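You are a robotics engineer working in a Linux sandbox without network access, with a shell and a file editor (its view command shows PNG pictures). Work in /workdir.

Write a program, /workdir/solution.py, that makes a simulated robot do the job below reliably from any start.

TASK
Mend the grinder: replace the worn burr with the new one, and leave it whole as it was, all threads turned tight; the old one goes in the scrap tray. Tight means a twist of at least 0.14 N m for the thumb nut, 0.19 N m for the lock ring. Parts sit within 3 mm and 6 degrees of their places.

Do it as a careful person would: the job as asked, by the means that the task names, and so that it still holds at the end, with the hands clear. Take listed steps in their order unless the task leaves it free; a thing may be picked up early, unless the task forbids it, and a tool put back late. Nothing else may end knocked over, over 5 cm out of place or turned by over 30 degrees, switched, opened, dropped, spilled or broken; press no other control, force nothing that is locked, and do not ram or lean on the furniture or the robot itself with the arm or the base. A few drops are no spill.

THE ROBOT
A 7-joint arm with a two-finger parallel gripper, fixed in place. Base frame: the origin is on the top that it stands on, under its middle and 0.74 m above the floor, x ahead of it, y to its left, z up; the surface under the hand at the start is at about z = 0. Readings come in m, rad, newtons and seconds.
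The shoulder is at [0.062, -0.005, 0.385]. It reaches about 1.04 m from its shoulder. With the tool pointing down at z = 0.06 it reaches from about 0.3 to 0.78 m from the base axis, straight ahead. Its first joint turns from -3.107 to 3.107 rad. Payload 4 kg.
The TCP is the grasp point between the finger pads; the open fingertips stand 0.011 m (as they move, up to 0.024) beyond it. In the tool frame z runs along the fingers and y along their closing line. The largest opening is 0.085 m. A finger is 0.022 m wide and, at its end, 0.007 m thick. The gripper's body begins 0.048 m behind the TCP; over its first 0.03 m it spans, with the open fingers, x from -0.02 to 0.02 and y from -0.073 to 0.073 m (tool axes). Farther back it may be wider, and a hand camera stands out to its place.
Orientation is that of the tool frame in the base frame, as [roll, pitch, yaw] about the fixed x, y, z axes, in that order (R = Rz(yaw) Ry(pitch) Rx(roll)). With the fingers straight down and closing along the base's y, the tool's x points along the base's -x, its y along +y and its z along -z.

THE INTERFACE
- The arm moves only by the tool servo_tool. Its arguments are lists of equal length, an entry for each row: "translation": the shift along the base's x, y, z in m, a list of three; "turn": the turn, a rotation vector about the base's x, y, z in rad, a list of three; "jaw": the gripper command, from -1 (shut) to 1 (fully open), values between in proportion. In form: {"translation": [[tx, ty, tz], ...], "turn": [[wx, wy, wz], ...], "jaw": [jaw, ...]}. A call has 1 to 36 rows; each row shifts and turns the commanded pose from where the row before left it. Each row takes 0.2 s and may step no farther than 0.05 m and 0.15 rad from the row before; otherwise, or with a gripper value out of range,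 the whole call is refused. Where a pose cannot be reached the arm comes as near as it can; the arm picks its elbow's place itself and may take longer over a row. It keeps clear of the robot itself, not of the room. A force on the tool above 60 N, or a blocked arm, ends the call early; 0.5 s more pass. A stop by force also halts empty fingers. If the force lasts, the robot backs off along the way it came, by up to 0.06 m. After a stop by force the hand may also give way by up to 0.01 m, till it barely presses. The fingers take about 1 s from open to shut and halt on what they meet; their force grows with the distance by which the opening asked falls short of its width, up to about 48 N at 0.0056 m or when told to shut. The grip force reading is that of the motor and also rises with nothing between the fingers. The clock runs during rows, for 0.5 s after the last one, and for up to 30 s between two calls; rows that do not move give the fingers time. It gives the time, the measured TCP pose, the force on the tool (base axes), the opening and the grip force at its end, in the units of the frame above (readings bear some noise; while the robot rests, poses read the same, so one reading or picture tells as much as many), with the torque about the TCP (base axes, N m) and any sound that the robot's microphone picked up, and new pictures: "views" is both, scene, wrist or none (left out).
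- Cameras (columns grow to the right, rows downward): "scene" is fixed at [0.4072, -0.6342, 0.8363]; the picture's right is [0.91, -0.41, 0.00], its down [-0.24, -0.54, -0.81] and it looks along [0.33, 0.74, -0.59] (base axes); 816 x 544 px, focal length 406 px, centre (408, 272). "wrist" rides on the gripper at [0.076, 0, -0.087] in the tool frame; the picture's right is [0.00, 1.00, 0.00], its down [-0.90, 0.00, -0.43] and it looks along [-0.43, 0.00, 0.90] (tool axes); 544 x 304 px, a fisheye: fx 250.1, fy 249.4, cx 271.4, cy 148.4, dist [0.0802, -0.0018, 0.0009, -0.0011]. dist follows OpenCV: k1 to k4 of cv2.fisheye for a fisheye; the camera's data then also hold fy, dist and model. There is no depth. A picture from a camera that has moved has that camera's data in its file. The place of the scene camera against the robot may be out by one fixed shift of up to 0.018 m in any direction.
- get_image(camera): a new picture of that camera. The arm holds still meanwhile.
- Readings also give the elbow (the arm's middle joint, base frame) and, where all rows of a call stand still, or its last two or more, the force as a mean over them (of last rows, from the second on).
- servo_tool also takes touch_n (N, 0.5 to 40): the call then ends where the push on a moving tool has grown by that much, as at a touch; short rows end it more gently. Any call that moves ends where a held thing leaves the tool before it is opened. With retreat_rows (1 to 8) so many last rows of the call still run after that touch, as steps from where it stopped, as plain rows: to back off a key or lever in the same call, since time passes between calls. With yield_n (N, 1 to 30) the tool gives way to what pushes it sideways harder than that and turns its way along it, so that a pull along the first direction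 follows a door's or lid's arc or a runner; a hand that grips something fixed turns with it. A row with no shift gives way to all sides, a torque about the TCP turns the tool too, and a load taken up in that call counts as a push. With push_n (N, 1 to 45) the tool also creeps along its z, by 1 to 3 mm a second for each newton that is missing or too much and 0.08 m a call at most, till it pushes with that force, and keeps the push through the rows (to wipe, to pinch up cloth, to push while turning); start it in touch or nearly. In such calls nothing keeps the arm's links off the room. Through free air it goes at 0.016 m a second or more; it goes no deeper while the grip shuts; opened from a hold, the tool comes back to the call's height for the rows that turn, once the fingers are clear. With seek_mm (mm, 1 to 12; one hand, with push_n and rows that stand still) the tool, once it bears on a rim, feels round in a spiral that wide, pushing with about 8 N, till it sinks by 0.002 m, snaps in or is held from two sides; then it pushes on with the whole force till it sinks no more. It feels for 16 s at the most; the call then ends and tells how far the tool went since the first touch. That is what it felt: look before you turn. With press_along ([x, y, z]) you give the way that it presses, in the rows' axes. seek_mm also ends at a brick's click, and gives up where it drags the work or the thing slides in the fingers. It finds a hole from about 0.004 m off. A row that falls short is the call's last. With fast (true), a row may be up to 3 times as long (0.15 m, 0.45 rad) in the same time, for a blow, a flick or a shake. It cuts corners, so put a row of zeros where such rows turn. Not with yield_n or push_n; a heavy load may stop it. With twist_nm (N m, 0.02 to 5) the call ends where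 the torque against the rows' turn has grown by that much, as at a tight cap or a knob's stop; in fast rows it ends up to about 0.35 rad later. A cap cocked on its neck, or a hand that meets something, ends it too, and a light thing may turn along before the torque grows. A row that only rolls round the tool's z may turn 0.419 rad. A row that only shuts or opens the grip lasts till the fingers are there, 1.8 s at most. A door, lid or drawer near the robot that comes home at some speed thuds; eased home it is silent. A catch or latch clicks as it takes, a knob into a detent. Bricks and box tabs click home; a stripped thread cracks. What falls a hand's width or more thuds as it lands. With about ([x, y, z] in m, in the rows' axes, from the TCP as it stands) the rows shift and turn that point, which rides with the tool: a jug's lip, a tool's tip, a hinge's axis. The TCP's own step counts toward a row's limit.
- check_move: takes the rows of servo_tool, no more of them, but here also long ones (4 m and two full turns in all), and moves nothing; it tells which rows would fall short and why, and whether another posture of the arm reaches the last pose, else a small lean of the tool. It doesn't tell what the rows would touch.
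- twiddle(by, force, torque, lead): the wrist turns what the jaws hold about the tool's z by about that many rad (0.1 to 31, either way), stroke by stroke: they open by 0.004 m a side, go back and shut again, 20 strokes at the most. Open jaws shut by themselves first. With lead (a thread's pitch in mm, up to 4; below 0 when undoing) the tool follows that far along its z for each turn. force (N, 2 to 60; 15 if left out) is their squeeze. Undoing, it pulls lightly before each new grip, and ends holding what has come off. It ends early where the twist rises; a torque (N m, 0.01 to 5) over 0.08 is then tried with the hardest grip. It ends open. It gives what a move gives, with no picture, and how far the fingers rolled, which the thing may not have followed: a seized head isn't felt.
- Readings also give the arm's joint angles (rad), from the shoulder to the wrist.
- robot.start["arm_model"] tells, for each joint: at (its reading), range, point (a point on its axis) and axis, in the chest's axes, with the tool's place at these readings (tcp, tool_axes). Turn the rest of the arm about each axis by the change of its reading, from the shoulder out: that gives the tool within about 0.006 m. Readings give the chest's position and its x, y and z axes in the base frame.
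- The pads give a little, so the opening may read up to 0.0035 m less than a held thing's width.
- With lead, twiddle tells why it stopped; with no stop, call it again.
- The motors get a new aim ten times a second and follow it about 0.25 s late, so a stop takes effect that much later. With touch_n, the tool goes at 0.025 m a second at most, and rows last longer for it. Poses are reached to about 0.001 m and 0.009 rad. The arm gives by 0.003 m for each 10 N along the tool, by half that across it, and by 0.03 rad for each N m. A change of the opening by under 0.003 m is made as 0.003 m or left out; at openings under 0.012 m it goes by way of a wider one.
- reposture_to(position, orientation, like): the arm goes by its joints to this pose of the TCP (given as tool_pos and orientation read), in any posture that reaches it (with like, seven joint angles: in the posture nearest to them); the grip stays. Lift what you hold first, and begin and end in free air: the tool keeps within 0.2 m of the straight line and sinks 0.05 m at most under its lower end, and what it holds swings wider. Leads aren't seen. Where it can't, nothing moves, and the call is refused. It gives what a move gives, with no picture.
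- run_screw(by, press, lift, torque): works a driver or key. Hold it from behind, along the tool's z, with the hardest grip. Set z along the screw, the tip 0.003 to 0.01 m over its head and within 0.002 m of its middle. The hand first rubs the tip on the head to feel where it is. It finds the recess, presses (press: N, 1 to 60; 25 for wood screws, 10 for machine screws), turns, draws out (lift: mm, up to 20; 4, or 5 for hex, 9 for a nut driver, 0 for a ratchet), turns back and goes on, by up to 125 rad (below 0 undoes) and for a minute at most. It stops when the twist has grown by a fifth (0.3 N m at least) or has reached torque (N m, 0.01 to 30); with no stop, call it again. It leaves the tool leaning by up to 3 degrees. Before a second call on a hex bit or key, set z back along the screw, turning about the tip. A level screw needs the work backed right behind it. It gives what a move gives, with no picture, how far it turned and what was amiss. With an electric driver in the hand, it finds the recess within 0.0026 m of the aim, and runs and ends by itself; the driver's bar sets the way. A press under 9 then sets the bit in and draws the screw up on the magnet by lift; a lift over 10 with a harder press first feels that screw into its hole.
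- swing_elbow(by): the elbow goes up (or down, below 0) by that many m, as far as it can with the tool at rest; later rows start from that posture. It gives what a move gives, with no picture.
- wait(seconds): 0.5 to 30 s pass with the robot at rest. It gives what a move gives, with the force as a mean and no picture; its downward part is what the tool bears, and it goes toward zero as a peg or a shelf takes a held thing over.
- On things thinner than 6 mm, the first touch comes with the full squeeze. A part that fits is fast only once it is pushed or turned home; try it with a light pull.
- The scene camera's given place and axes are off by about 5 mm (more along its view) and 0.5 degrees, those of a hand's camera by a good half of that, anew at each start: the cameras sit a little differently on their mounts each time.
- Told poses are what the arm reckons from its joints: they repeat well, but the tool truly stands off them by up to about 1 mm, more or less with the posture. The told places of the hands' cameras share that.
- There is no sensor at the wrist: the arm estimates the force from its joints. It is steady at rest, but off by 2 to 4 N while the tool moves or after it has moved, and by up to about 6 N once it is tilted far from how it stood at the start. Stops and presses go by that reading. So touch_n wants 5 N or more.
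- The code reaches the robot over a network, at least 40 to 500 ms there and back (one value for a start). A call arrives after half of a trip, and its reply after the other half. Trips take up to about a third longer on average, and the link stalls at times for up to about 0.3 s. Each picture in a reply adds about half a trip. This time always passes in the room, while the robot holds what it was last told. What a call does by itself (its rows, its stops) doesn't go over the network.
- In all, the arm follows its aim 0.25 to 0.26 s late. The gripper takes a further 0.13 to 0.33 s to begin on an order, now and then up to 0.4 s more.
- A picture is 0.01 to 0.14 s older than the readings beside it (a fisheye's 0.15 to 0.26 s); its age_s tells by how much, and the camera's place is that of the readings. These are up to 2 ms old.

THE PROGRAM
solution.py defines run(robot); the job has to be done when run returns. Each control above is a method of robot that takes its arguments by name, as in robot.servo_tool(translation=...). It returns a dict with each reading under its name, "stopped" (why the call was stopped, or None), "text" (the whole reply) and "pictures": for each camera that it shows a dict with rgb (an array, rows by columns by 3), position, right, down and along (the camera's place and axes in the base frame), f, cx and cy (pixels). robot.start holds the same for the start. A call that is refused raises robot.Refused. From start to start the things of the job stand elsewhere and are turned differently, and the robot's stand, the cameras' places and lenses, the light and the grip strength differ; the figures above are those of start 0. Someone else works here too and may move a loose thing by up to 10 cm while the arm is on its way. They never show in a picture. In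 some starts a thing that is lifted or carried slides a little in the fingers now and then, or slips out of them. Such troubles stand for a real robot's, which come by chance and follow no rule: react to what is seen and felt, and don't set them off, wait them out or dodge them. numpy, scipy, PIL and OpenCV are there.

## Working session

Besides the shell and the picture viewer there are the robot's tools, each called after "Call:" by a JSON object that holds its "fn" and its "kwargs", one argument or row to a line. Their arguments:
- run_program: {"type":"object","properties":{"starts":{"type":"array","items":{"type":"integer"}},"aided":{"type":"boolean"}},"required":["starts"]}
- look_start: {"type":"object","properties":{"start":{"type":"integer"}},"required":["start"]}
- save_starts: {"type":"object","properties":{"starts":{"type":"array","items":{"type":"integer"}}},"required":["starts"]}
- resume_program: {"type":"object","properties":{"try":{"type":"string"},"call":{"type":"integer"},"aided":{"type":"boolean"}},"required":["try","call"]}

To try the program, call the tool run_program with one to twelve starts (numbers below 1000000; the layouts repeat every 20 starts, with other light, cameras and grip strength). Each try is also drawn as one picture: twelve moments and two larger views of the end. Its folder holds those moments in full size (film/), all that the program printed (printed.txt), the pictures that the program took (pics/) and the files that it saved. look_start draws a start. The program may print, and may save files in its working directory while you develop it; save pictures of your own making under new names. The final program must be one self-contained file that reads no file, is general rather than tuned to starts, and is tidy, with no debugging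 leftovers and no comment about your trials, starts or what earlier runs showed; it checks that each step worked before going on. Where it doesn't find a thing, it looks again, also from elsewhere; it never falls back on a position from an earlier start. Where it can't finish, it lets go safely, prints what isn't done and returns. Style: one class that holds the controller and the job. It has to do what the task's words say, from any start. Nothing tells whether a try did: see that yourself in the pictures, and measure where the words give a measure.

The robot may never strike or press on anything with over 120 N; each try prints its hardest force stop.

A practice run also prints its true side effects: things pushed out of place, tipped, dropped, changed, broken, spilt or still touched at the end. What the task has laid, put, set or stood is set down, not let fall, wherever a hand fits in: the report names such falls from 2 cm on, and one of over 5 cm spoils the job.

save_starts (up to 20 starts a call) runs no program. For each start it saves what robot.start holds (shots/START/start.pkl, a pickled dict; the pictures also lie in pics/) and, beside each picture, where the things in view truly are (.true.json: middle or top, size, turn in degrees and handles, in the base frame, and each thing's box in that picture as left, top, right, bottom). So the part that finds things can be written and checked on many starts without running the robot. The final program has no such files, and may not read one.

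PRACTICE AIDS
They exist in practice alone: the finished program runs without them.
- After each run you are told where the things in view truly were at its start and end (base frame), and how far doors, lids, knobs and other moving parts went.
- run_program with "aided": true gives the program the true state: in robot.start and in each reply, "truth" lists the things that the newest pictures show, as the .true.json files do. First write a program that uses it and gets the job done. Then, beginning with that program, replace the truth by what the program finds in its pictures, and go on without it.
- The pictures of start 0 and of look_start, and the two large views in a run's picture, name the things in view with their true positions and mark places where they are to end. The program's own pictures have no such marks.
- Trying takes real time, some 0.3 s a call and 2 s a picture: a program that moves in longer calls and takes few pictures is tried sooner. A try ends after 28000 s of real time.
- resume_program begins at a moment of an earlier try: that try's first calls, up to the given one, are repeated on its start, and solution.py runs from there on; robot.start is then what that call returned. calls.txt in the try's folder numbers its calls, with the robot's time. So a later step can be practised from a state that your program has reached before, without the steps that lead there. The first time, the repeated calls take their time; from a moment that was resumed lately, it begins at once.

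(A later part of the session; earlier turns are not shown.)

View /workdir/runs/031_start316/film.png

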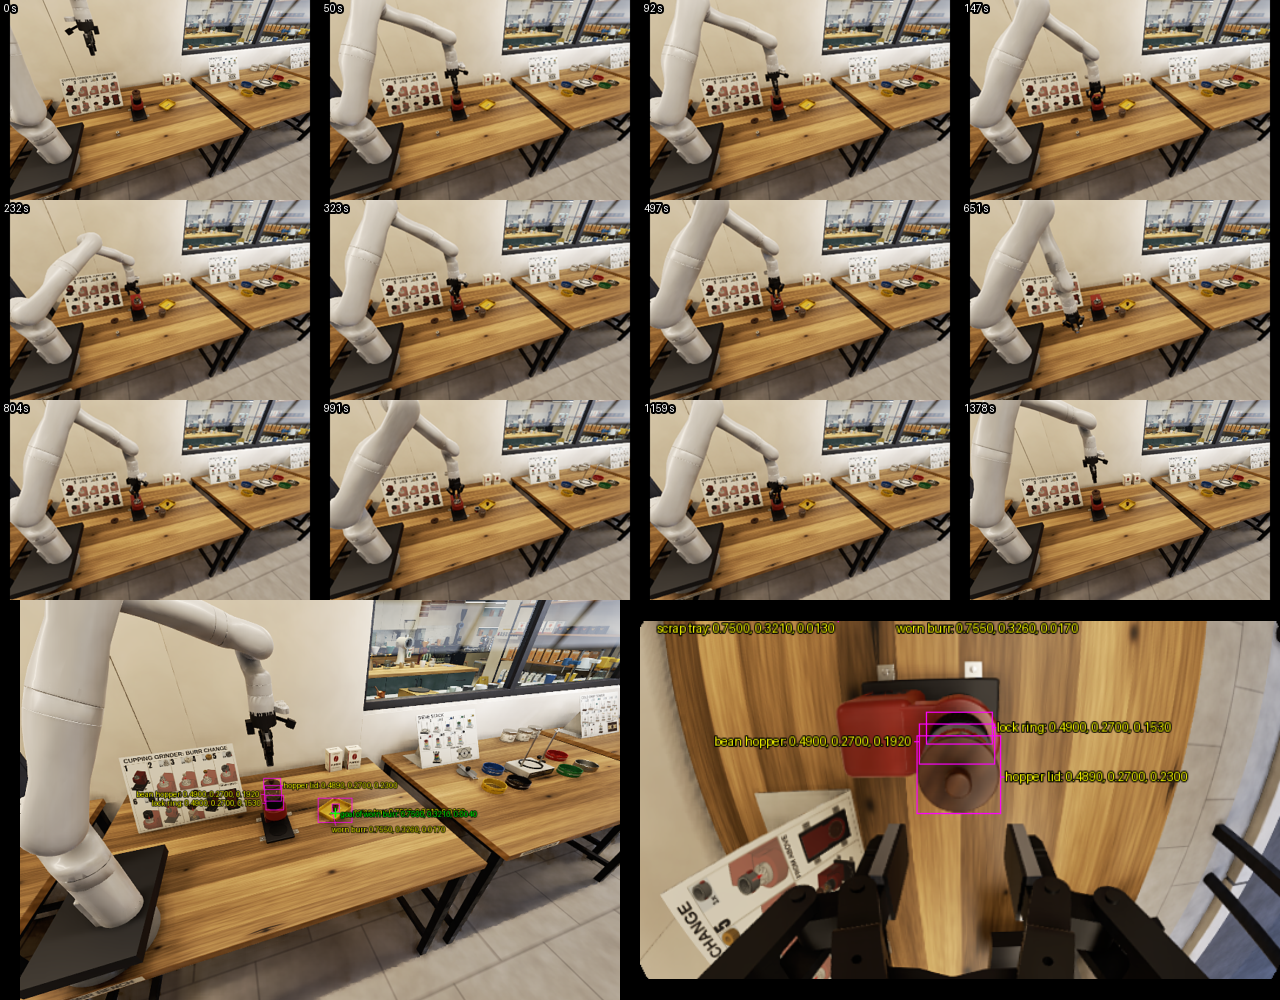

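View /workdir/runs/031_start318/film.png

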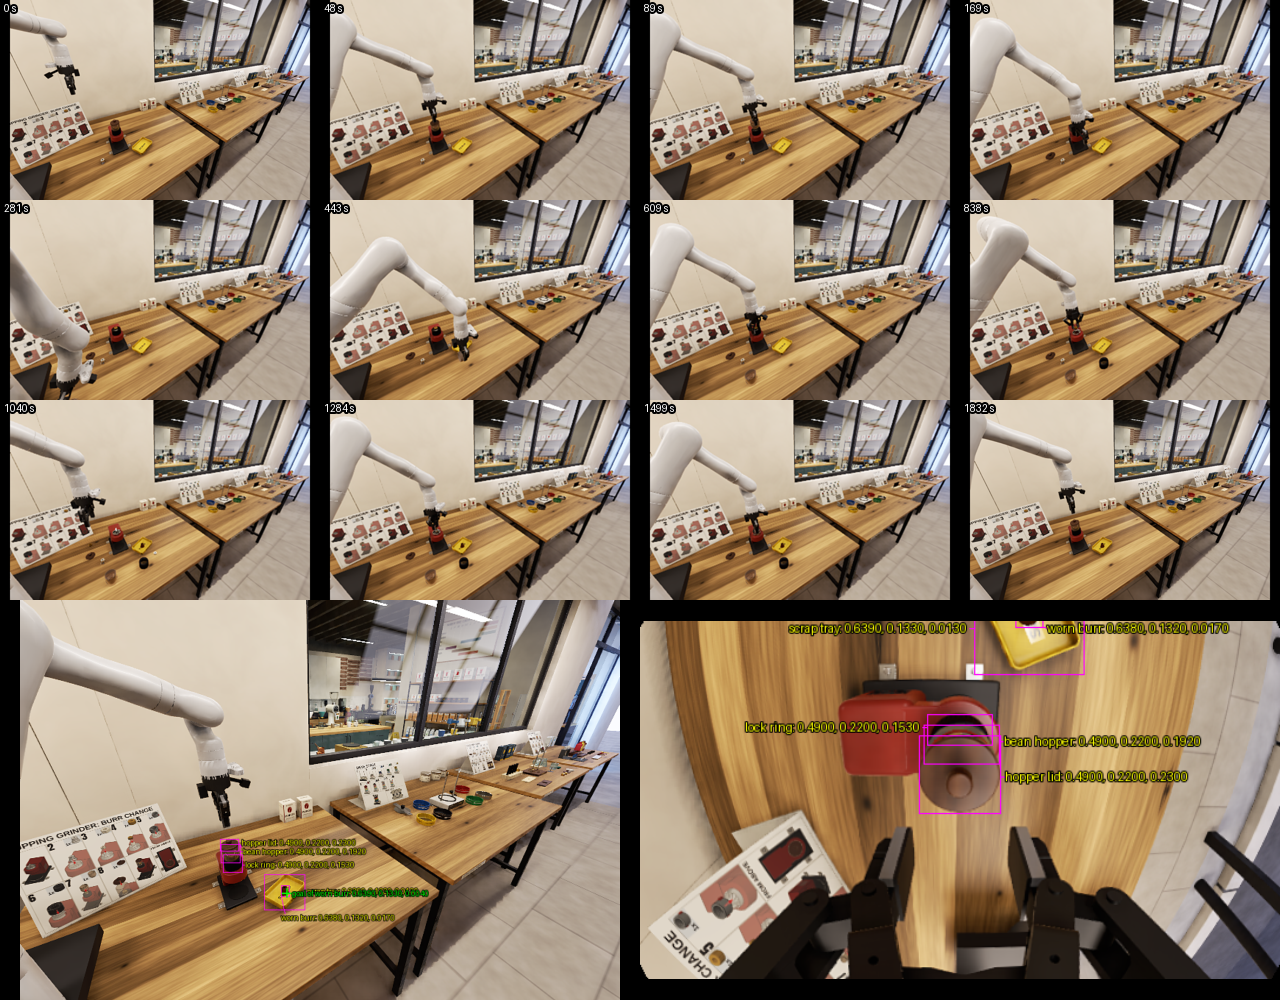

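```bash
cd /workdir && sed -n 1,520p solution.py
```

```text
"""Change the burr of a bench coffee grinder: strip it, scrap the worn burr, build it up again."""
from collections import namedtuple
from types import SimpleNamespace

import cv2
import numpy as np
from scipy import ndimage, optimize
from scipy.spatial.transform import Rotation


def describe(name, seat, entry, width, hold, rims, outline, clarity, **special):
    """One part of the grinder. Lengths are in m; circles are (radius, height) in mm.

    seat, entry, rest: height of its foot when fitted, where it first meets its guide, and where it
        stops before it is screwed down. pitch and torque (N m) belong to its thread.
    width, squeeze: the opening that holds it and the one asked. hold: the TCP's height over its foot.
    rims, under: the circles that show from above when it stands upright, and on its head.
    clarity: what they score in plain view. face: the hues of its top, if rims do not tell it apart.
    outline: its circles from foot to top. tilts: the angles, in degrees, at which it can lie.
    """
    part = dict(name=name, seat=seat, entry=entry, width=width, hold=hold, rims=rims, outline=outline,
                clarity=clarity, rest=seat, pitch=0.0, torque=0.0, squeeze=0.0, under=rims, face=None, tilts=[90])
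    part.update(special)
    part.update({key: np.array(part[key]) / 1000 for key in ("rims", "under", "outline")})
    radius, height = part["outline"].max(0)
    return SimpleNamespace(**part, radius=radius, height=height, top=part["rims"][0, 1],
                           opening=min(width + 0.026, 0.085))


BODY_TOP, COLLAR_TOP, SHAFT_TOP = 0.130, 0.146, 0.178
BURR = dict(seat=0.134, entry=SHAFT_TOP, width=0.0204, hold=0.042, tilts=[102], rims=[(10.2, 26), (4.1, 26)],
            under=[(15, 26), (4.1, 26)], outline=[(4.1, 0), (15, 0), (15, 2), (10, 15), (10, 26), (4.1, 26)])
WORN_BURR = describe("worn burr", **BURR, clarity=0.85, face=(0.57, 0.75))
NEW_BURR = describe("new burr", **BURR, clarity=0.93, face=(0.02, 0.04))
FEEDER = describe("feeder", seat=0.160, entry=SHAFT_TOP, width=0.0204, hold=0.026, clarity=0.86, face=(0.02, 0.04),
                  rims=[(9.7, 9), (4.1, 9)], outline=[(4.1, 0), (9.7, 0), (9.7, 9), (4.1, 9)])
NUT = describe("thumb nut", seat=0.169, entry=SHAFT_TOP, width=0.0215, hold=0.026, clarity=0.9, face=(0.14, 0.73),
               rest=0.176, pitch=0.00125, torque=0.14,
               rims=[(10.5, 12), (4.2, 12)], outline=[(4.2, 0), (10.5, 0), (10.5, 12), (4.2, 12)])
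RING_BURR = describe("ring burr", seat=0.132, entry=COLLAR_TOP, width=0.046, hold=0.039, clarity=0.9, tilts=[90, 100],
                     rims=[(22.9, 28), (16.5, 28)], outline=[(16.5, 0), (23, 0), (23, 28), (16.5, 28)])
LOCK_RING = describe("lock ring", seat=0.135, entry=COLLAR_TOP, width=0.0588, hold=0.037, clarity=0.82, squeeze=0.0555,
                     rest=0.139, pitch=0.002, torque=0.19, rims=[(28.5, 35), (19.5, 35)], under=[(29, 35), (19.5, 0)],
                     outline=[(25.5, 0), (29.3, 0), (29.3, 35), (19.5, 35)])
HOPPER = describe("hopper", seat=0.162, entry=0.170, width=0.0568, hold=0.056, clarity=0.6, squeeze=0.053,
                  rims=[(28.3, 60), (26.7, 60)], under=[(17.5, 60), (16, 60)],
                  outline=[(16, 0), (17.5, 0), (17.5, 8), (22, 8), (27, 25), (28.6, 60), (26.9, 60)])
LID = describe("lid", seat=0.216, entry=0.222, width=0.018, hold=0.039, clarity=0.68, tilts=[90, 139],
               rims=[(28.7, 10.5), (8.5, 27.5)], under=[(25, 27.5), (28.7, 21.5)],
               outline=[(0, 0), (25, 0), (25, 6), (28.7, 6), (28.7, 10.5), (5, 10.5), (5, 15), (8.7, 15),
                        (8.7, 27.5), (0, 27.5)])
STACK = [LID, HOPPER, LOCK_RING, RING_BURR, NUT, FEEDER]

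TAB_RADIUS, TAB_HEIGHT = 0.0248, 0.0135
TRAY_SIZE, TRAY_FLOOR, TRAY_RIM = np.array([0.13, 0.10]), 0.004, 0.025

SHOULDER = np.array([0.06, 0.0, 0.385])
WRIST_TO_TCP, WRIST_REACH = 0.31, (0.262, 0.705)
MAX_ROLL, STROKE, MAX_OPENING = 2.5, 2.4, 0.085
SURVEY_HEIGHT, TRAVEL_HEIGHT, SEARCH_HEIGHT = 0.42, 0.33, 0.17
HAND_CORNERS = [(-0.02, 0.073, 0.07), (0.02, 0.073, 0.07), (0.1, 0.03, 0.085), (-0.045, 0.01, 0.1)]  # ahead, aside, up
TURNING_RADIUS, TURNING_LEANS = 0.52, np.radians([-30, 60])
UP = np.array([0.0, 0.0, 1.0])

Fit = namedtuple("Fit", "score place tilt yaw")
NO_FIT = Fit(0.0, None, None, None)


# Geometry

def wrap(angle, period=2 * np.pi):
    return (angle + period / 2) % period - period / 2


def unit(angle):
    return np.stack([np.cos(angle), np.sin(angle)], -1)


def length(vectors):
    return np.linalg.norm(vectors, axis=-1)


def ramp(value, low, high):
    return np.clip((value - low) / (high - low), 0.0, 1.0)


def at(places, height):
    """The same x and y at another height."""
    places = np.asarray(places, float)
    return np.concatenate([places[..., :2], np.full(places.shape[:-1] + (1,), height)], -1)


def grid(centre, half, cell):
    steps = np.arange(-round(half / cell), round(half / cell) + 1) * cell
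    return np.stack(np.meshgrid(centre[0] + steps, centre[1] + steps), -1)


def box_distance(places, centre, yaw, size):
    """Distance from a turned rectangle, negative inside it."""
    beyond = np.abs((places - centre) @ np.c_[unit(yaw), unit(yaw + np.pi / 2)]) - np.asarray(size) / 2
    return length(np.maximum(beyond, 0)) + np.minimum(beyond.max(-1), 0)


def box_corners(centre, yaw, size, height):
    corners = centre + (grid((0, 0), 0.5, 0.5).reshape(-1, 2) * size) @ [unit(yaw), unit(yaw + np.pi / 2)]
    return np.vstack([at(corners, 0), at(corners, height)])


def part_corners(part, foot):
    circle = (part.radius + 0.005) * unit(np.linspace(0, 2 * np.pi, 13))
    return foot + np.vstack([at(circle, 0), at(circle, part.height)])


def peaks(places, scores, floor, apart, count):
    """The best places that score over floor and lie apart, as (place, score)."""
    scores, found = np.array(scores, float), []
    while len(found) < count and scores.max() > floor:
        best = np.unravel_index(scores.argmax(), scores.shape)
        found.append((places[best], scores[best]))
        scores[length(places - places[best]) < apart] = -np.inf
    return found


def rolled(axes, angle):
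    """Axes turned about the vertical."""
    return Rotation.from_rotvec(UP * angle).as_matrix() @ axes


def bearing(place):
    return np.arctan2(place[1] - SHOULDER[1], place[0] - SHOULDER[0])


def lean_for(position):
    """The least outward lean of the fingers that keeps the wrist within the arm's reach."""
    leans = np.linspace(-0.9, 0.9, 181)
    span = np.hypot(length(position[:2] - SHOULDER[:2]) - WRIST_TO_TCP * np.sin(leans),
                    position[2] - SHOULDER[2] + WRIST_TO_TCP * np.cos(leans))
    return leans[np.argmin(np.abs(leans) + 1e3 * np.abs(span - np.clip(span, *WRIST_REACH)))]


def tool_axes(position, roll, lean=None):
    """Fingers down, leaning outward if asked or need be; at roll 0 the camera is on the side away from the base."""
    heading = bearing(position) + roll
    upright = np.c_[at(unit(heading), 0), at(unit(heading - np.pi / 2), 0), -UP]
    hinge = at(unit(bearing(position) - np.pi / 2), 0)
    return Rotation.from_rotvec(hinge * (lean_for(position) if lean is None else lean)).as_matrix() @ upright


def middle_height(part, tilt):
    """The height of a part's middle when it rests on the table at that tilt."""
    return ((part.outline - [0, part.height / 2]) @ [np.sin(tilt), -np.cos(tilt)]).max()


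# Pictures

def make_view(picture):
    view = {key: picture.get(key) for key in ("f", "cx", "cy", "dist", "model")}
    return dict(view, fy=picture.get("fy", picture["f"]), position=np.array(picture["position"], float),
                axes=np.c_[picture["right"], picture["down"], picture["along"]],
                image=np.asarray(picture["rgb"], np.float32), clear=np.ones(picture["rgb"].shape[:2], np.uint8))


def remounted(view, error):
    """The view with its camera shifted and turned by error, given in the camera's axes."""
    return dict(view, position=view["position"] + view["axes"] @ error[:3],
                axes=view["axes"] @ Rotation.from_rotvec(error[3:]).as_matrix())


def project(view, points):
    local = (np.asarray(points, float) - view["position"]) @ view["axes"]
    side = length(local[..., :2]) + 1e-12
    angle = np.minimum(np.arctan2(side, local[..., 2]), 1.55)
    fisheye = view["model"] == "fisheye"
    spread = angle * np.polyval([*view["dist"][::-1], 1.0], angle ** 2) if fisheye else np.tan(angle)
    return local[..., :2] * (spread / side)[..., None] * [view["f"], view["fy"]] + [view["cx"], view["cy"]]


def sample(view, points):
    """The colours at a 2-D array of points, and which of them the camera can see."""
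    pixels = project(view, points).astype(np.float32)
    colour = cv2.remap(view["image"], pixels, None, cv2.INTER_CUBIC, borderMode=cv2.BORDER_REPLICATE)
    return np.maximum(colour, 0), cv2.remap(view["clear"], pixels, None, cv2.INTER_NEAREST) > 0


def masked(view, solids):
    """The view without the pixels that convex solids, given by their corners, cover."""
    clear = view["clear"].copy()
    for corners in solids:
        cv2.fillConvexPoly(clear, cv2.convexHull(project(view, corners).round().astype(np.int32)), 0)
    return dict(view, clear=clear)


def finger_solids(gap):
    """Corners of the fingers and their links in the tool frame."""
    tip, half = np.interp(gap, [0.03, 0.06, 0.085], [0.024, 0.02, 0.011]), gap / 2 - 0.0005
    finger = [(half, tip), (half + 0.011, tip), (half + 0.02, tip - 0.04), (half, tip - 0.07)]
    links = [(half + 0.002, tip - 0.044), (half + 0.03, tip - 0.044), (0.08, -0.05), (0.08, -0.08), (half, -0.08)]
    return [np.array([(x, side * y, z) for x in (-width, width) for y, z in profile])
            for side in (-1, 1) for profile, width in ((finger, 0.012), (links, 0.017))]


def pixel_size(view, point):
    return length(view["position"] - point) / view["f"]


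def hues(colour):
    """Log ratios of red to green and of green to blue, which shade hardly changes."""
    shade = np.log(colour + 12.0)
    return shade[..., 0] - shade[..., 1], shade[..., 1] - shade[..., 2]


def redness(colour):
    warm, yellow = hues(colour)
    return ramp(warm - 0.7 * np.maximum(yellow, 0), 0.3, 0.6)


def edge_field(image, faint):
    """A picture's edges as complex numbers: twice their direction, and a strength that is 0.5 at a slope of faint."""
    shade = cv2.GaussianBlur(np.log(image + 25.0), (0, 0), 0.7)
    slope = np.atleast_3d(cv2.Sobel(shade, -1, 1, 0, scale=0.125) + 1j * cv2.Sobel(shade, -1, 0, 1, scale=0.125))
    return (slope ** 2).mean(2) / ((np.abs(slope) ** 2).mean(2) + faint ** 2)


def edge_match(edges, pattern):
    return cv2.filter2D(edges.real, -1, pattern.real) + cv2.filter2D(edges.imag, -1, pattern.imag)


def rim_scores(view, near, half, rims):
    """For the places of a grid round near, how well a part's rims would follow edges there (up to 1)."""
    cell = 0.8 * pixel_size(view, near + UP * rims[0][1])
    pad = int(max(radius for radius, _ in rims) / cell) + 4
    places = grid(near, (round(half / cell) + pad) * cell, cell)
    spokes = grid((0, 0), pad * cell, cell) @ [1, 1j]
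    total = 0.0
    for radius, height in rims:
        colour, seen = sample(view, at(places, near[2] + height))
        band = np.exp(-0.5 * ((np.abs(spokes) - radius) / (0.6 * cell)) ** 2)
        band /= band.sum()
        match = edge_match(edge_field(colour, 0.02) * seen, band * np.exp(2j * np.angle(spokes)))
        total = total + match / np.maximum(cv2.filter2D(seen.astype(float), -1, band), 0.7)
    return places[pad:-pad, pad:-pad], total[pad:-pad, pad:-pad] / len(rims)


def rim_edges(view, centre, radius, reach):
    """Along spokes of a circle: the spokes, how far outside it the nearest edge lies, and its weight."""
    spokes = unit(np.linspace(0, 2 * np.pi, int(np.clip(radius * 6000, 40, 120)), endpoint=False))
    offsets, step = np.linspace(-1.3 * reach, 1.3 * reach, 33, retstep=True)
    colour, seen = sample(view, centre + at(spokes[:, None] * (radius + offsets)[:, None], 0))
    pixel = pixel_size(view, centre) / step
    slope = length(ndimage.gaussian_filter1d(colour, 0.5 * pixel, 1, order=1, mode="nearest")) * pixel
    inner = slope[:, 1:-1]
    crests = inner * (inner >= slope[:, :-2]) * (inner > slope[:, 2:]) * np.exp(-(offsets[1:-1] / reach) ** 2)
    best = crests.argmax(1) + 1
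    before, top, after = (slope[np.arange(len(spokes)), best + k] for k in (-1, 0, 1))
    between = np.clip(0.5 * (after - before) / np.maximum(2 * top - before - after, 1e-6), -1, 1)
    weight = top ** 2 / (top ** 2 + 12.0 ** 2) * seen.all(1) * (crests.max(1) > 0)
    return spokes, offsets[best] + step * between, weight


def fit_rims(view, foot, rims):
    """Refine a part's foot to a fraction of a pixel, allowing for rims that look a little larger or smaller."""
    foot, growth = np.array(foot, float), np.zeros(len(rims))
    for reach in (0.002, 0.0012, 0.0012):
        edges = [rim_edges(view, foot + UP * height, radius + grown, reach)
                 for (radius, height), grown in zip(rims, growth)]
        spokes, misses, weights = (np.concatenate(column) for column in zip(*edges))
        rows = np.c_[spokes, np.repeat(np.eye(len(rims)), [len(edge[1]) for edge in edges], axis=0)]
        change = np.zeros(rows.shape[1])
        for scale in np.array([2.0, 1.0, 0.6, 0.4, 0.4]) * pixel_size(view, foot):
            trusted = rows.T * weights / (1 + ((misses - rows @ change) / scale) ** 2) ** 2
            change = np.linalg.solve(trusted @ rows + 0.2 * np.eye(len(change)), trusted @ misses)
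        foot[:2] += change[:2]
        growth = np.clip(growth + change[2:], -0.0015, 0.0015)
    return foot


def locate(view, near, half, part):
    """The foot of the part that fits best within half of near, at near's height, and how clear it is (about 1)."""
    places, scores = rim_scores(view, near, half, part.rims)
    place, score = peaks(places, scores, -np.inf, half, 1)[0]
    return fit_rims(view, at(place, near[2]), part.rims), score / part.clarity


def sighted_over(view, foot, part, place):
    """Move a located foot along the line of sight till it is nearest to the vertical through place."""
    sight = foot + UP * part.top - view["position"]
    return foot + sight * ((place[:2] - foot[:2]) @ sight[:2]) / (sight[:2] @ sight[:2])


def has_face(view, foot, part):
    """Whether the top of what stands at foot has the part's colour."""
    colour, _ = sample(view, foot + at(0.007 * unit(np.linspace(0, 2 * np.pi, 24))[None], part.top))
    return part.face is None or length(np.subtract(hues(np.median(colour[0], 0)), part.face)) < 0.35


def sketch(part, axis, sight, cell, pad):
    """The edges of a part with that axis, cast along sight on the level plane through its middle."""
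    circle = unit(np.linspace(0, 2 * np.pi, 36)) @ np.linalg.svd([axis])[2][1:]
    far_to_near = (part.outline - [0, part.height / 2])[::1 if axis @ sight < 0 else -1]
    points = far_to_near[:, :1, None] * circle + far_to_near[:, 1:, None] * axis
    cast = (points - points[..., 2:] * sight / sight[2])[..., :2]
    circles = (4 * (cast / cell + pad) + 1.5).round().astype(np.int32)
    canvas = np.zeros((8 * pad + 4, 8 * pad + 4), np.float32)
    for k, rise in enumerate(np.diff(far_to_near[:, 1])):
        cv2.fillConvexPoly(canvas, cv2.convexHull(np.vstack(circles[k:k + 2])), -3 if rise else 3)
    cv2.fillConvexPoly(canvas, circles[-1], 0)
    edges = edge_field(cv2.resize(canvas, None, fx=0.25, fy=0.25, interpolation=cv2.INTER_AREA), 0.04)
    return edges / np.abs(edges).sum()


def standing_fit(views, part, near):
    """How a part close to near would best stand on its foot or head: a score (over 1 is credible), place and tilt."""
    fits = [NO_FIT]
    for tilt, rims in ((0.0, part.rims), (np.pi, part.under)):
        for view in views:
            place, _ = peaks(*rim_scores(view, at(near, 0), 0.022, rims), -np.inf, 1, 1)[0]
            score = np.median([rim_scores(other, at(place, 0), 0.003, rims)[1].max() for other in views])
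            if any(has_face(other, at(place, 0), part) for other in views):
                fits.append(Fit(score / part.clarity / 0.75, place, tilt, None))
    return max(fits, key=lambda fit: fit.score)


def lying_fit(views, part, near):
    """The same for a part on its side, with the direction of its top."""
    views = [view for view in views if sample(view, at(grid(near, 0.02, 0.01), part.radius))[1].mean() > 0.5]
    size = np.hypot(part.radius, part.height / 2)
    cell = max(size / 25, 0.001)
    pad = int(1.2 * size / cell) + 2
    places, inner, fits = grid(near, 0.022 + pad * cell, cell), np.s_[pad:-pad, pad:-pad], [NO_FIT]
    for tilt in np.radians(part.tilts if len(views) > 1 else []):
        middle = at(near, middle_height(part, tilt))
        fields = [edge_field(colour, 0.04) * seen
                  for colour, seen in (sample(view, at(places, middle[2])) for view in views)]
        for yaw in np.radians(np.arange(0, 360, 10)):
            axis = at(np.sin(tilt) * unit(yaw), np.cos(tilt))
            scores = np.mean([edge_match(edges, sketch(part, axis, middle - view["position"], cell, pad))
                              for view, edges in zip(views, fields)], 0)
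            place, score = peaks(places[inner], scores[inner], -np.inf, 1, 1)[0]
            fits.append(Fit(score / 0.27, place, tilt, yaw))
    return max(fits, key=lambda fit: fit.score)


def red_spots(view):
    """Places within reach where something as large and red as the grinder's body shows, best first."""
    places = grid(SHOULDER, 0.8, 0.005)
    colour, seen = sample(view, at(places, BODY_TOP - 0.02))
    in_reach = np.abs(length(places - SHOULDER[:2]) - 0.5) < 0.3
    amount = cv2.GaussianBlur(redness(colour) * seen * in_reach, (0, 0), 6)
    return [place for place, _ in peaks(places, amount, 0.2, 0.18, 3)]


def column_direction(views, axis):
    """The direction from the grinder's axis to its red column, and how surely that stands out (up to 1)."""
    angles = np.radians(np.arange(360))
    points = at(axis[:2] + unit(angles)[:, None] * np.linspace(0.08, 0.115, 15)[:, None], BODY_TOP - 0.004)
    red = np.min([np.where(seen, redness(colour), 2) for colour, seen in (sample(v, points) for v in views)], 0)
    red = np.where(red > 1, 0, red).mean(1)
    contrast = 2 * ndimage.uniform_filter1d(red, 45, mode="wrap") - 2 * ndimage.uniform_filter1d(red, 91, mode="wrap")
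    rough = angles[contrast.argmax()]
    aside = wrap(angles - rough)
    return rough + np.average(aside, weights=red * (np.abs(aside) < 0.62) + 1e-9), contrast.max()


def tab_direction(view, near):
    """The direction of the red tab that the ring burr turns toward the camera."""
    foot, _ = locate(view, near, 0.002, RING_BURR)
    angles = np.radians(np.arange(0, 360, 0.5))
    radii = TAB_RADIUS + np.linspace(-0.0008, 0.0008, 5)
    colour, seen = sample(view, foot + at(unit(angles)[:, None] * radii[:, None], TAB_HEIGHT))
    near_side = unit(angles) @ (view["position"] - foot)[:2] > -0.015
    red = (redness(colour) * seen).mean(1) * near_side
    rough = angles[ndimage.gaussian_filter1d(red, 12, mode="wrap").argmax()]
    aside = wrap(angles - rough)
    return rough + np.average(aside, weights=red * (np.abs(aside) < 0.25) + 1e-9)


def tabs_on_top(view, foot):
    """Whether the ring burr, seen from close by with a tab toward the camera, stands on its head."""
    circle = TAB_RADIUS * unit(np.radians(np.arange(360)))
    colour, _ = sample(view, foot + [at(circle, 0.005), at(circle, RING_BURR.height - 0.005)])
    low, high = ndimage.uniform_filter1d(redness(colour) * colour[..., 0], 12, mode="wrap").max(1)
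    return high > low


def wood_tone(views, centre):
    """The table's colour as this camera sees it."""
    points = at(grid(centre, 0.25, 0.005), 0)
    return np.median(np.vstack([colour[seen] for colour, seen in (sample(v, points) for v in views)]), 0)


def tints(colour, wood):
    """How much redder and how much yellower than the table a colour is."""
    return [hue - plain for hue, plain in zip(hues(colour), hues(wood))]


def paleness(colour, wood):
    """About 0 for a colour as rich as the table's, about 1 for white, grey and steel."""
    return -sum(tints(colour, wood)) / sum(hues(wood))


def yellowness(colour, wood):
    warm, yellow = tints(colour, wood)
    return ramp(yellow - 2.0 * warm, 0.3, 0.5)


def is_wood(colour, wood):
    return ((paleness(colour, wood) < 0.45) & (tints(colour, wood)[0] < 0.25) & (yellowness(colour, wood) < 0.3)
            & (colour[..., 0] > 0.3 * wood[0]))


def locate_tray(views, near, half, wood):
    """The middle of the yellow tray within half of near, its yaw, and its score (up to 1)."""
    cell = 0.004
    places = grid(near, half + 0.09, cell)
    samples = [sample(view, at(places, TRAY_RIM - 0.005)) for view in views]
    votes = sum((2 * yellowness(colour, wood) - 1) * seen for colour, seen in samples)
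    votes = (votes / np.maximum(sum(seen for _, seen in samples), 1)).astype(np.float32)
    fits = []
    for yaw in np.radians(np.arange(0, 180, 6)):
        outside = box_distance(grid((0, 0), 0.1, cell), 0, yaw, TRAY_SIZE)
        wall, around = (outside < 0) & (outside > -0.012), (outside > 0) & (outside < 0.014)
        scores = cv2.filter2D(votes, -1, wall / wall.sum() - around / around.sum(), borderType=cv2.BORDER_CONSTANT)
        place, score = peaks(places, scores / 2, -np.inf, cell, 1)[0]
        fits.append((place, yaw, score))
    return max(fits, key=lambda fit: fit[2])


def pale_spots(views, places, height, wood):
    """For the places of a 4 mm grid, how much a small pale face at that height stands out in the views."""
    total, count = 0.0, 0.0
    for colour, seen in (sample(view, at(places, height)) for view in views):
        pale = cv2.GaussianBlur(paleness(colour, wood), (0, 0), 1.0)
        apart = length(grid((0, 0), 7, 1))
        around = cv2.dilate(pale, ((apart > 5.5) & (apart < 7.5)).astype(np.uint8))
        seen = ndimage.binary_erosion(seen, iterations=3)
        total, count = total + np.clip(pale - around, 0, 0.3) * seen, count + seen
    return total / np.maximum(count, 1.5)


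# The controller and the job

class Mender:
    """Drives the arm through the job. A step that cannot be finished raises RuntimeError."""

    def __init__(self, robot):
        self.robot = robot
        self.mount = None                # the camera's told place and axes in the tool frame
        self.mount_error = np.zeros(6)   # how far the camera truly is from there
        self.bias = np.zeros(3)          # of the position readings against the camera's told place
        self.axis = self.column = None   # the grinder's axis, and the direction from there to its column
        self.slots = 0.0                 # how far the ring burr's slots are turned from square to that direction
        self.wood = self.tray = None     # the table's colour; the tray's middle and yaw
        self.table = self.room = None    # a grid over the table, and its distance from anything in the way
        self.lying = {}                  # name -> foot of each loose part on the table
        self.fallen = {}                 # name -> tilt to assume for a part that fell, if it looks upright
        self.cluttered = []              # places that are not to be used
        self.held = None
        self.grasp = np.zeros(3)         # foot of the held part in the tool frame
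        self.upright = None              # its own vertical in the tool frame
        self.view = None
        self.accept(robot.start)
        self.jaw = self.gap
        self.aim, self.aim_axes = self.position, self.axes

    # Readings and motion

    def accept(self, reply):
        """Take over a reply's readings. A hand picture gives the steadiest pose."""
        self.reply, self.gap = reply, reply["finger_gap"]
        self.position = np.array(reply["tool_pos"]) + self.bias
        self.axes = Rotation.from_euler("xyz", reply["orientation"]).as_matrix()
        picture = (reply.get("pictures") or {}).get("wrist")
        if picture is not None:
            told = make_view(picture)
            if self.mount is not None:
                self.axes = told["axes"] @ self.mount[1].T
                self.position = told["position"] - self.axes @ self.mount[0]
            told["clear"] = np.pad(told["clear"][2:-24, 14:-14], ((2, 24), (14, 14)))
            fingers = [self.position + corners @ self.axes.T for corners in finger_solids(self.gap)]
            self.view = masked(remounted(told, self.mount_error), fingers)
            self.view.update(told=dict(told, clear=self.view["clear"]), reply=reply)

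    @property
    def heading(self):
        """The direction, seen from above, in which the camera stands out from the hand."""
        return np.arctan2(self.axes[1, 0] + self.axes[0, 1], self.axes[0, 0] - self.axes[1, 1])

    @property
    def roll(self):
        """The heading against the line from the base, counted on with the wrist joint."""
        wrist = self.reply["joint angles"][6]
        return wrist + wrap(self.heading - bearing(self.position) - wrist)

    @property
    def foot(self):
        """The foot of the held part; with an empty hand, the TCP."""
        return self.position + self.axes @ self.grasp if self.held else self.position

    @property
    def cruise(self):
        """The height to travel at: a held part goes just clear of the grinder, so that it cannot fall far."""
        return max(self.held.entry, SHAFT_TOP) + self.held.hold + 0.038 if self.held else TRAVEL_HEIGHT

    def follow(self, poses, look=False, **options):
        """Lead the commanded pose through poses, one a row. Returns why it stopped short, or None."""
        poses = list(poses) + [poses[-1]] * (2 if look else 0)
        while poses:
            batch, poses = poses[:36], poses[36:]
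            path = [(self.aim, self.aim_axes)] + batch
            self.accept(self.robot.servo_tool(
                translation=np.diff(np.round([pose[0] for pose in path], 4), axis=0).tolist(),
                turn=[Rotation.from_matrix(b[1] @ a[1].T).as_rotvec().round(7).tolist() for a, b in zip(path, batch)],
                jaw=[float(np.clip(2 * self.jaw / MAX_OPENING - 1, -1, 1))] * len(batch),
                views="wrist" if look and not poses else "none", **options))
            self.aim, self.aim_axes = batch[-1]
            stop = self.reply["stopped"] or ("out of reach" if "out of reach" in self.reply["text"] else None)
            if stop:
                row = np.argmin([length(position - self.position) for position, _ in path])
                if "on the row's line" in self.reply["text"]:
                    self.aim, self.aim_axes = at(path[row][0], self.position[2]), path[row][1]
```

```bash
cd /workdir && awk '$2>500 && $2<680' runs/031_start316/calls.txt | tr '\n' ';'; echo; ls runs/031_start316/pics | tr '\n' ' '
```

```text
220 502.8 s servo_tool;221 504.4 s servo_tool;222 506.4 s servo_tool;223 509.5 s servo_tool;224 511.6 s servo_tool;225 513.2 s servo_tool;226 515.2 s servo_tool;227 516.4 s servo_tool;228 520.5 s servo_tool;229 523.1 s servo_tool;230 525.2 s servo_tool;231 529.3 s servo_tool;232 531.1 s servo_tool;233 532.8 s servo_tool;234 536.2 s servo_tool;235 540.0 s servo_tool;236 542.1 s servo_tool;237 544.5 s servo_tool;238 546.7 s servo_tool;239 549.3 s servo_tool;240 552.1 s servo_tool;241 553.3 s servo_tool;242 557.0 s servo_tool;243 559.6 s servo_tool;244 561.7 s servo_tool;245 565.8 s servo_tool;246 567.6 s servo_tool;247 569.4 s servo_tool;248 572.7 s servo_tool;249 576.1 s servo_tool;250 578.6 s servo_tool;251 581.0 s servo_tool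;252 583.1 s servo_tool;253 585.7 s servo_tool;254 589.7 s servo_tool;255 590.9 s servo_tool;256 593.6 s servo_tool;257 601.8 s servo_tool;258 603.0 s servo_tool;259 605.0 s servo_tool;260 611.1 s servo_tool;261 617.8 s servo_tool;262 624.0 s servo_tool;263 627.4 s servo_tool;264 630.0 s servo_tool;265 632.0 s servo_tool;266 633.8 s servo_tool;267 640.7 s servo_tool;268 642.1 s servo_tool;269 644.9 s servo_tool;270 647.3 s servo_tool;271 649.3 s servo_tool;272 650.5 s servo_tool;273 653.7 s servo_tool;274 658.2 s servo_tool;275 660.9 s servo_tool;276 662.8 s servo_tool;277 664.3 s servo_tool;278 666.9 s servo_tool;279 668.9 s servo_tool;280 671.0 s servo_tool;281 673.2 s servo_tool;282 675.3 s servo_tool;283 677.8 s servo_tool;
000_scene.json 000_scene.png 000_wrist.json 000_wrist.png 003_wrist.json 003_wrist.png 004_wrist.json 004_wrist.png 005_wrist.json 005_wrist.png 007_wrist.json 007_wrist.png 008_wrist.json 008_wrist.png 011_wrist.json 011_wrist.png 013_wrist.json 013_wrist.png 017_wrist.json 017_wrist.png 019_wrist.json 019_wrist.png 024_wrist.json 024_wrist.png 026_wrist.json 026_wrist.png 027_wrist.json 027_wrist.png 031_wrist.json 031_wrist.png 032_wrist.json 032_wrist.png 038_wrist.json 038_wrist.png 043_wrist.json 043_wrist.png 045_wrist.json 045_wrist.png 046_wrist.json 046_wrist.png 050_wrist.json 050_wrist.png 051_wrist.json 051_wrist.png 057_wrist.json 057_wrist.png 062_wrist.json 062_wrist.png 064_wrist.json 064_wrist.png 069_wrist.json 069_wrist.png 076_wrist.json 076_wrist.png 084_wrist.json 084_wrist.png 092_wrist.json 092_wrist.png 099_wrist.json 099_wrist.png 107_wrist.json 107_wrist.png 112_wrist.json 112_wrist.png 116_wrist.json 116_wrist.png 119_wrist.json 119_wrist.png 121_wrist.json 121_wrist.png 125_wrist.json 125_wrist.png 130_wrist.json 130_wrist.png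 131_wrist.json 131_wrist.png 133_wrist.json 133_wrist.png 136_wrist.json 136_wrist.png 137_wrist.json 137_wrist.png 139_wrist.json 139_wrist.png 143_wrist.json 143_wrist.png 147_wrist.json 147_wrist.png 148_wrist.json 148_wrist.png 149_wrist.json 149_wrist.png 150_wrist.json 150_wrist.png 153_wrist.json 153_wrist.png 154_wrist.json 154_wrist.png 158_wrist.json 158_wrist.png 159_wrist.json 159_wrist.png 164_wrist.json 164_wrist.png 171_wrist.json 171_wrist.png 177_wrist.json 177_wrist.png 184_wrist.json 184_wrist.png 191_wrist.json 191_wrist.png 197_wrist.json 197_wrist.png 204_wrist.json 204_wrist.png 210_wrist.json 210_wrist.png 217_wrist.json 217_wrist.png 224_wrist.json 224_wrist.png 230_wrist.json 230_wrist.png 237_wrist.json 237_wrist.png 243_wrist.json 243_wrist.png 250_wrist.json 250_wrist.png 257_wrist.json 257_wrist.png 265_wrist.json 265_wrist.png 269_wrist.json 269_wrist.png 272_wrist.json 272_wrist.png 273_wrist.json 273_wrist.png 278_wrist.json 278_wrist.png 282_wrist.json 282_wrist.png 283_wrist.json 283_wrist.png 284_wrist.json 284_wrist.png 288_wrist.json 288_wrist.png 289_wrist.json 289_wrist.png 293_wrist.json 293_wrist.png 297_wrist.json 297_wrist.png 298_wrist.json 298_wrist.png 300_wrist.json 300_wrist.png 303_wrist.json 303_wrist.png 305_wrist.json 305_wrist.png 307_wrist.json 307_wrist.png 308_wrist.json 308_wrist.png 312_wrist.json 312_wrist.png 313_wrist.json 313_wrist.png 315_wrist.json 315_wrist.png 317_wrist.json 317_wrist.png 318_wrist.json 318_wrist.png 320_wrist.json 320_wrist.png 324_wrist.json 324_wrist.png 325_wrist.json 325_wrist.png 327_wrist.json 327_wrist.png 328_wrist.json 328_wrist.png 329_wrist.json 329_wrist.png 330_wrist.json 330_wrist.png 331_wrist.json 331_wrist.png 336_wrist.json 336_wrist.png 338_wrist.json 338_wrist.png 341_wrist.json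 341_wrist.png 343_wrist.json 343_wrist.png 345_wrist.json 345_wrist.png 346_wrist.json 346_wrist.png 348_wrist.json 348_wrist.png 350_wrist.json 350_wrist.png 351_wrist.json 351_wrist.png 354_wrist.json 354_wrist.png 355_wrist.json 355_wrist.png 356_wrist.json 356_wrist.png 357_wrist.json 357_wrist.png 358_wrist.json 358_wrist.png 362_wrist.json 362_wrist.png 364_wrist.json 364_wrist.png 367_wrist.json 367_wrist.png 369_wrist.json 369_wrist.png 372_wrist.json 372_wrist.png 373_wrist.json 373_wrist.png 375_wrist.json 375_wrist.png 377_wrist.json 377_wrist.png 378_wrist.json 378_wrist.png 380_wrist.json 380_wrist.png 381_wrist.json 381_wrist.png 382_wrist.json 382_wrist.png 383_wrist.json 383_wrist.png 384_wrist.json 384_wrist.png 386_wrist.json 386_wrist.png 392_wrist.json 392_wrist.png 398_wrist.json 398_wrist.png 404_wrist.json 404_wrist.png 411_wrist.json 411_wrist.png 417_wrist.json 417_wrist.png 423_wrist.json 423_wrist.png 429_wrist.json 429_wrist.png 436_wrist.json 436_wrist.png 442_wrist.json 442_wrist.png 448_wrist.json 448_wrist.png 454_wrist.json 454_wrist.png 461_wrist.json 461_wrist.png 467_wrist.json 467_wrist.png 473_wrist.json 473_wrist.png 479_wrist.json 479_wrist.png 486_wrist.json 486_wrist.png 500_wrist.json 500_wrist.png 503_wrist.json 503_wrist.png 505_wrist.json 505_wrist.png 507_wrist.json 507_wrist.png 509_wrist.json 509_wrist.png 511_wrist.json 511_wrist.png 513_wrist.json 513_wrist.png 514_wrist.json 514_wrist.png 516_wrist.json 516_wrist.png 517_wrist.json 517_wrist.png 518_wrist.json 518_wrist.png 519_wrist.json 519_wrist.png 520_wrist.json 520_wrist.png 524_wrist.json 524_wrist.png 526_wrist.json 526_wrist.png 529_wrist.json 529_wrist.png 531_wrist.json 531_wrist.png 534_wrist.json 534_wrist.png 535_wrist.json 535_wrist.png 537_wrist.json 537_wrist.png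 539_wrist.json 539_wrist.png 540_wrist.json 540_wrist.png 542_wrist.json 542_wrist.png 543_wrist.json 543_wrist.png 544_wrist.json 544_wrist.png 545_wrist.json 545_wrist.png 546_wrist.json 546_wrist.png 549_wrist.json 549_wrist.png 554_wrist.json 554_wrist.png 561_wrist.json 561_wrist.png 567_wrist.json 567_wrist.png 573_wrist.json 573_wrist.png 605_wrist.json 605_wrist.png 619_wrist.json 619_wrist.png 622_wrist.json 622_wrist.png 624_wrist.json 624_wrist.png 626_wrist.json 626_wrist.png 627_wrist.json 627_wrist.png 630_wrist.json 630_wrist.png 632_wrist.json 632_wrist.png 633_wrist.json 633_wrist.png 635_wrist.json 635_wrist.png 636_wrist.json 636_wrist.png 637_wrist.json 637_wrist.png 638_wrist.json 638_wrist.png 639_wrist.json 639_wrist.png 642_wrist.json 642_wrist.png 644_wrist.json 644_wrist.png 647_wrist.json 647_wrist.png 649_wrist.json 649_wrist.png 651_wrist.json 651_wrist.png 652_wrist.json 652_wrist.png 654_wrist.json 654_wrist.png 656_wrist.json 656_wrist.png 657_wrist.json 657_wrist.png 660_wrist.json 660_wrist.png 661_wrist.json 661_wrist.png 662_wrist.json 662_wrist.png 663_wrist.json 663_wrist.png 664_wrist.json 664_wrist.png 667_wrist.json 667_wrist.png 669_wrist.json 669_wrist.png 
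```

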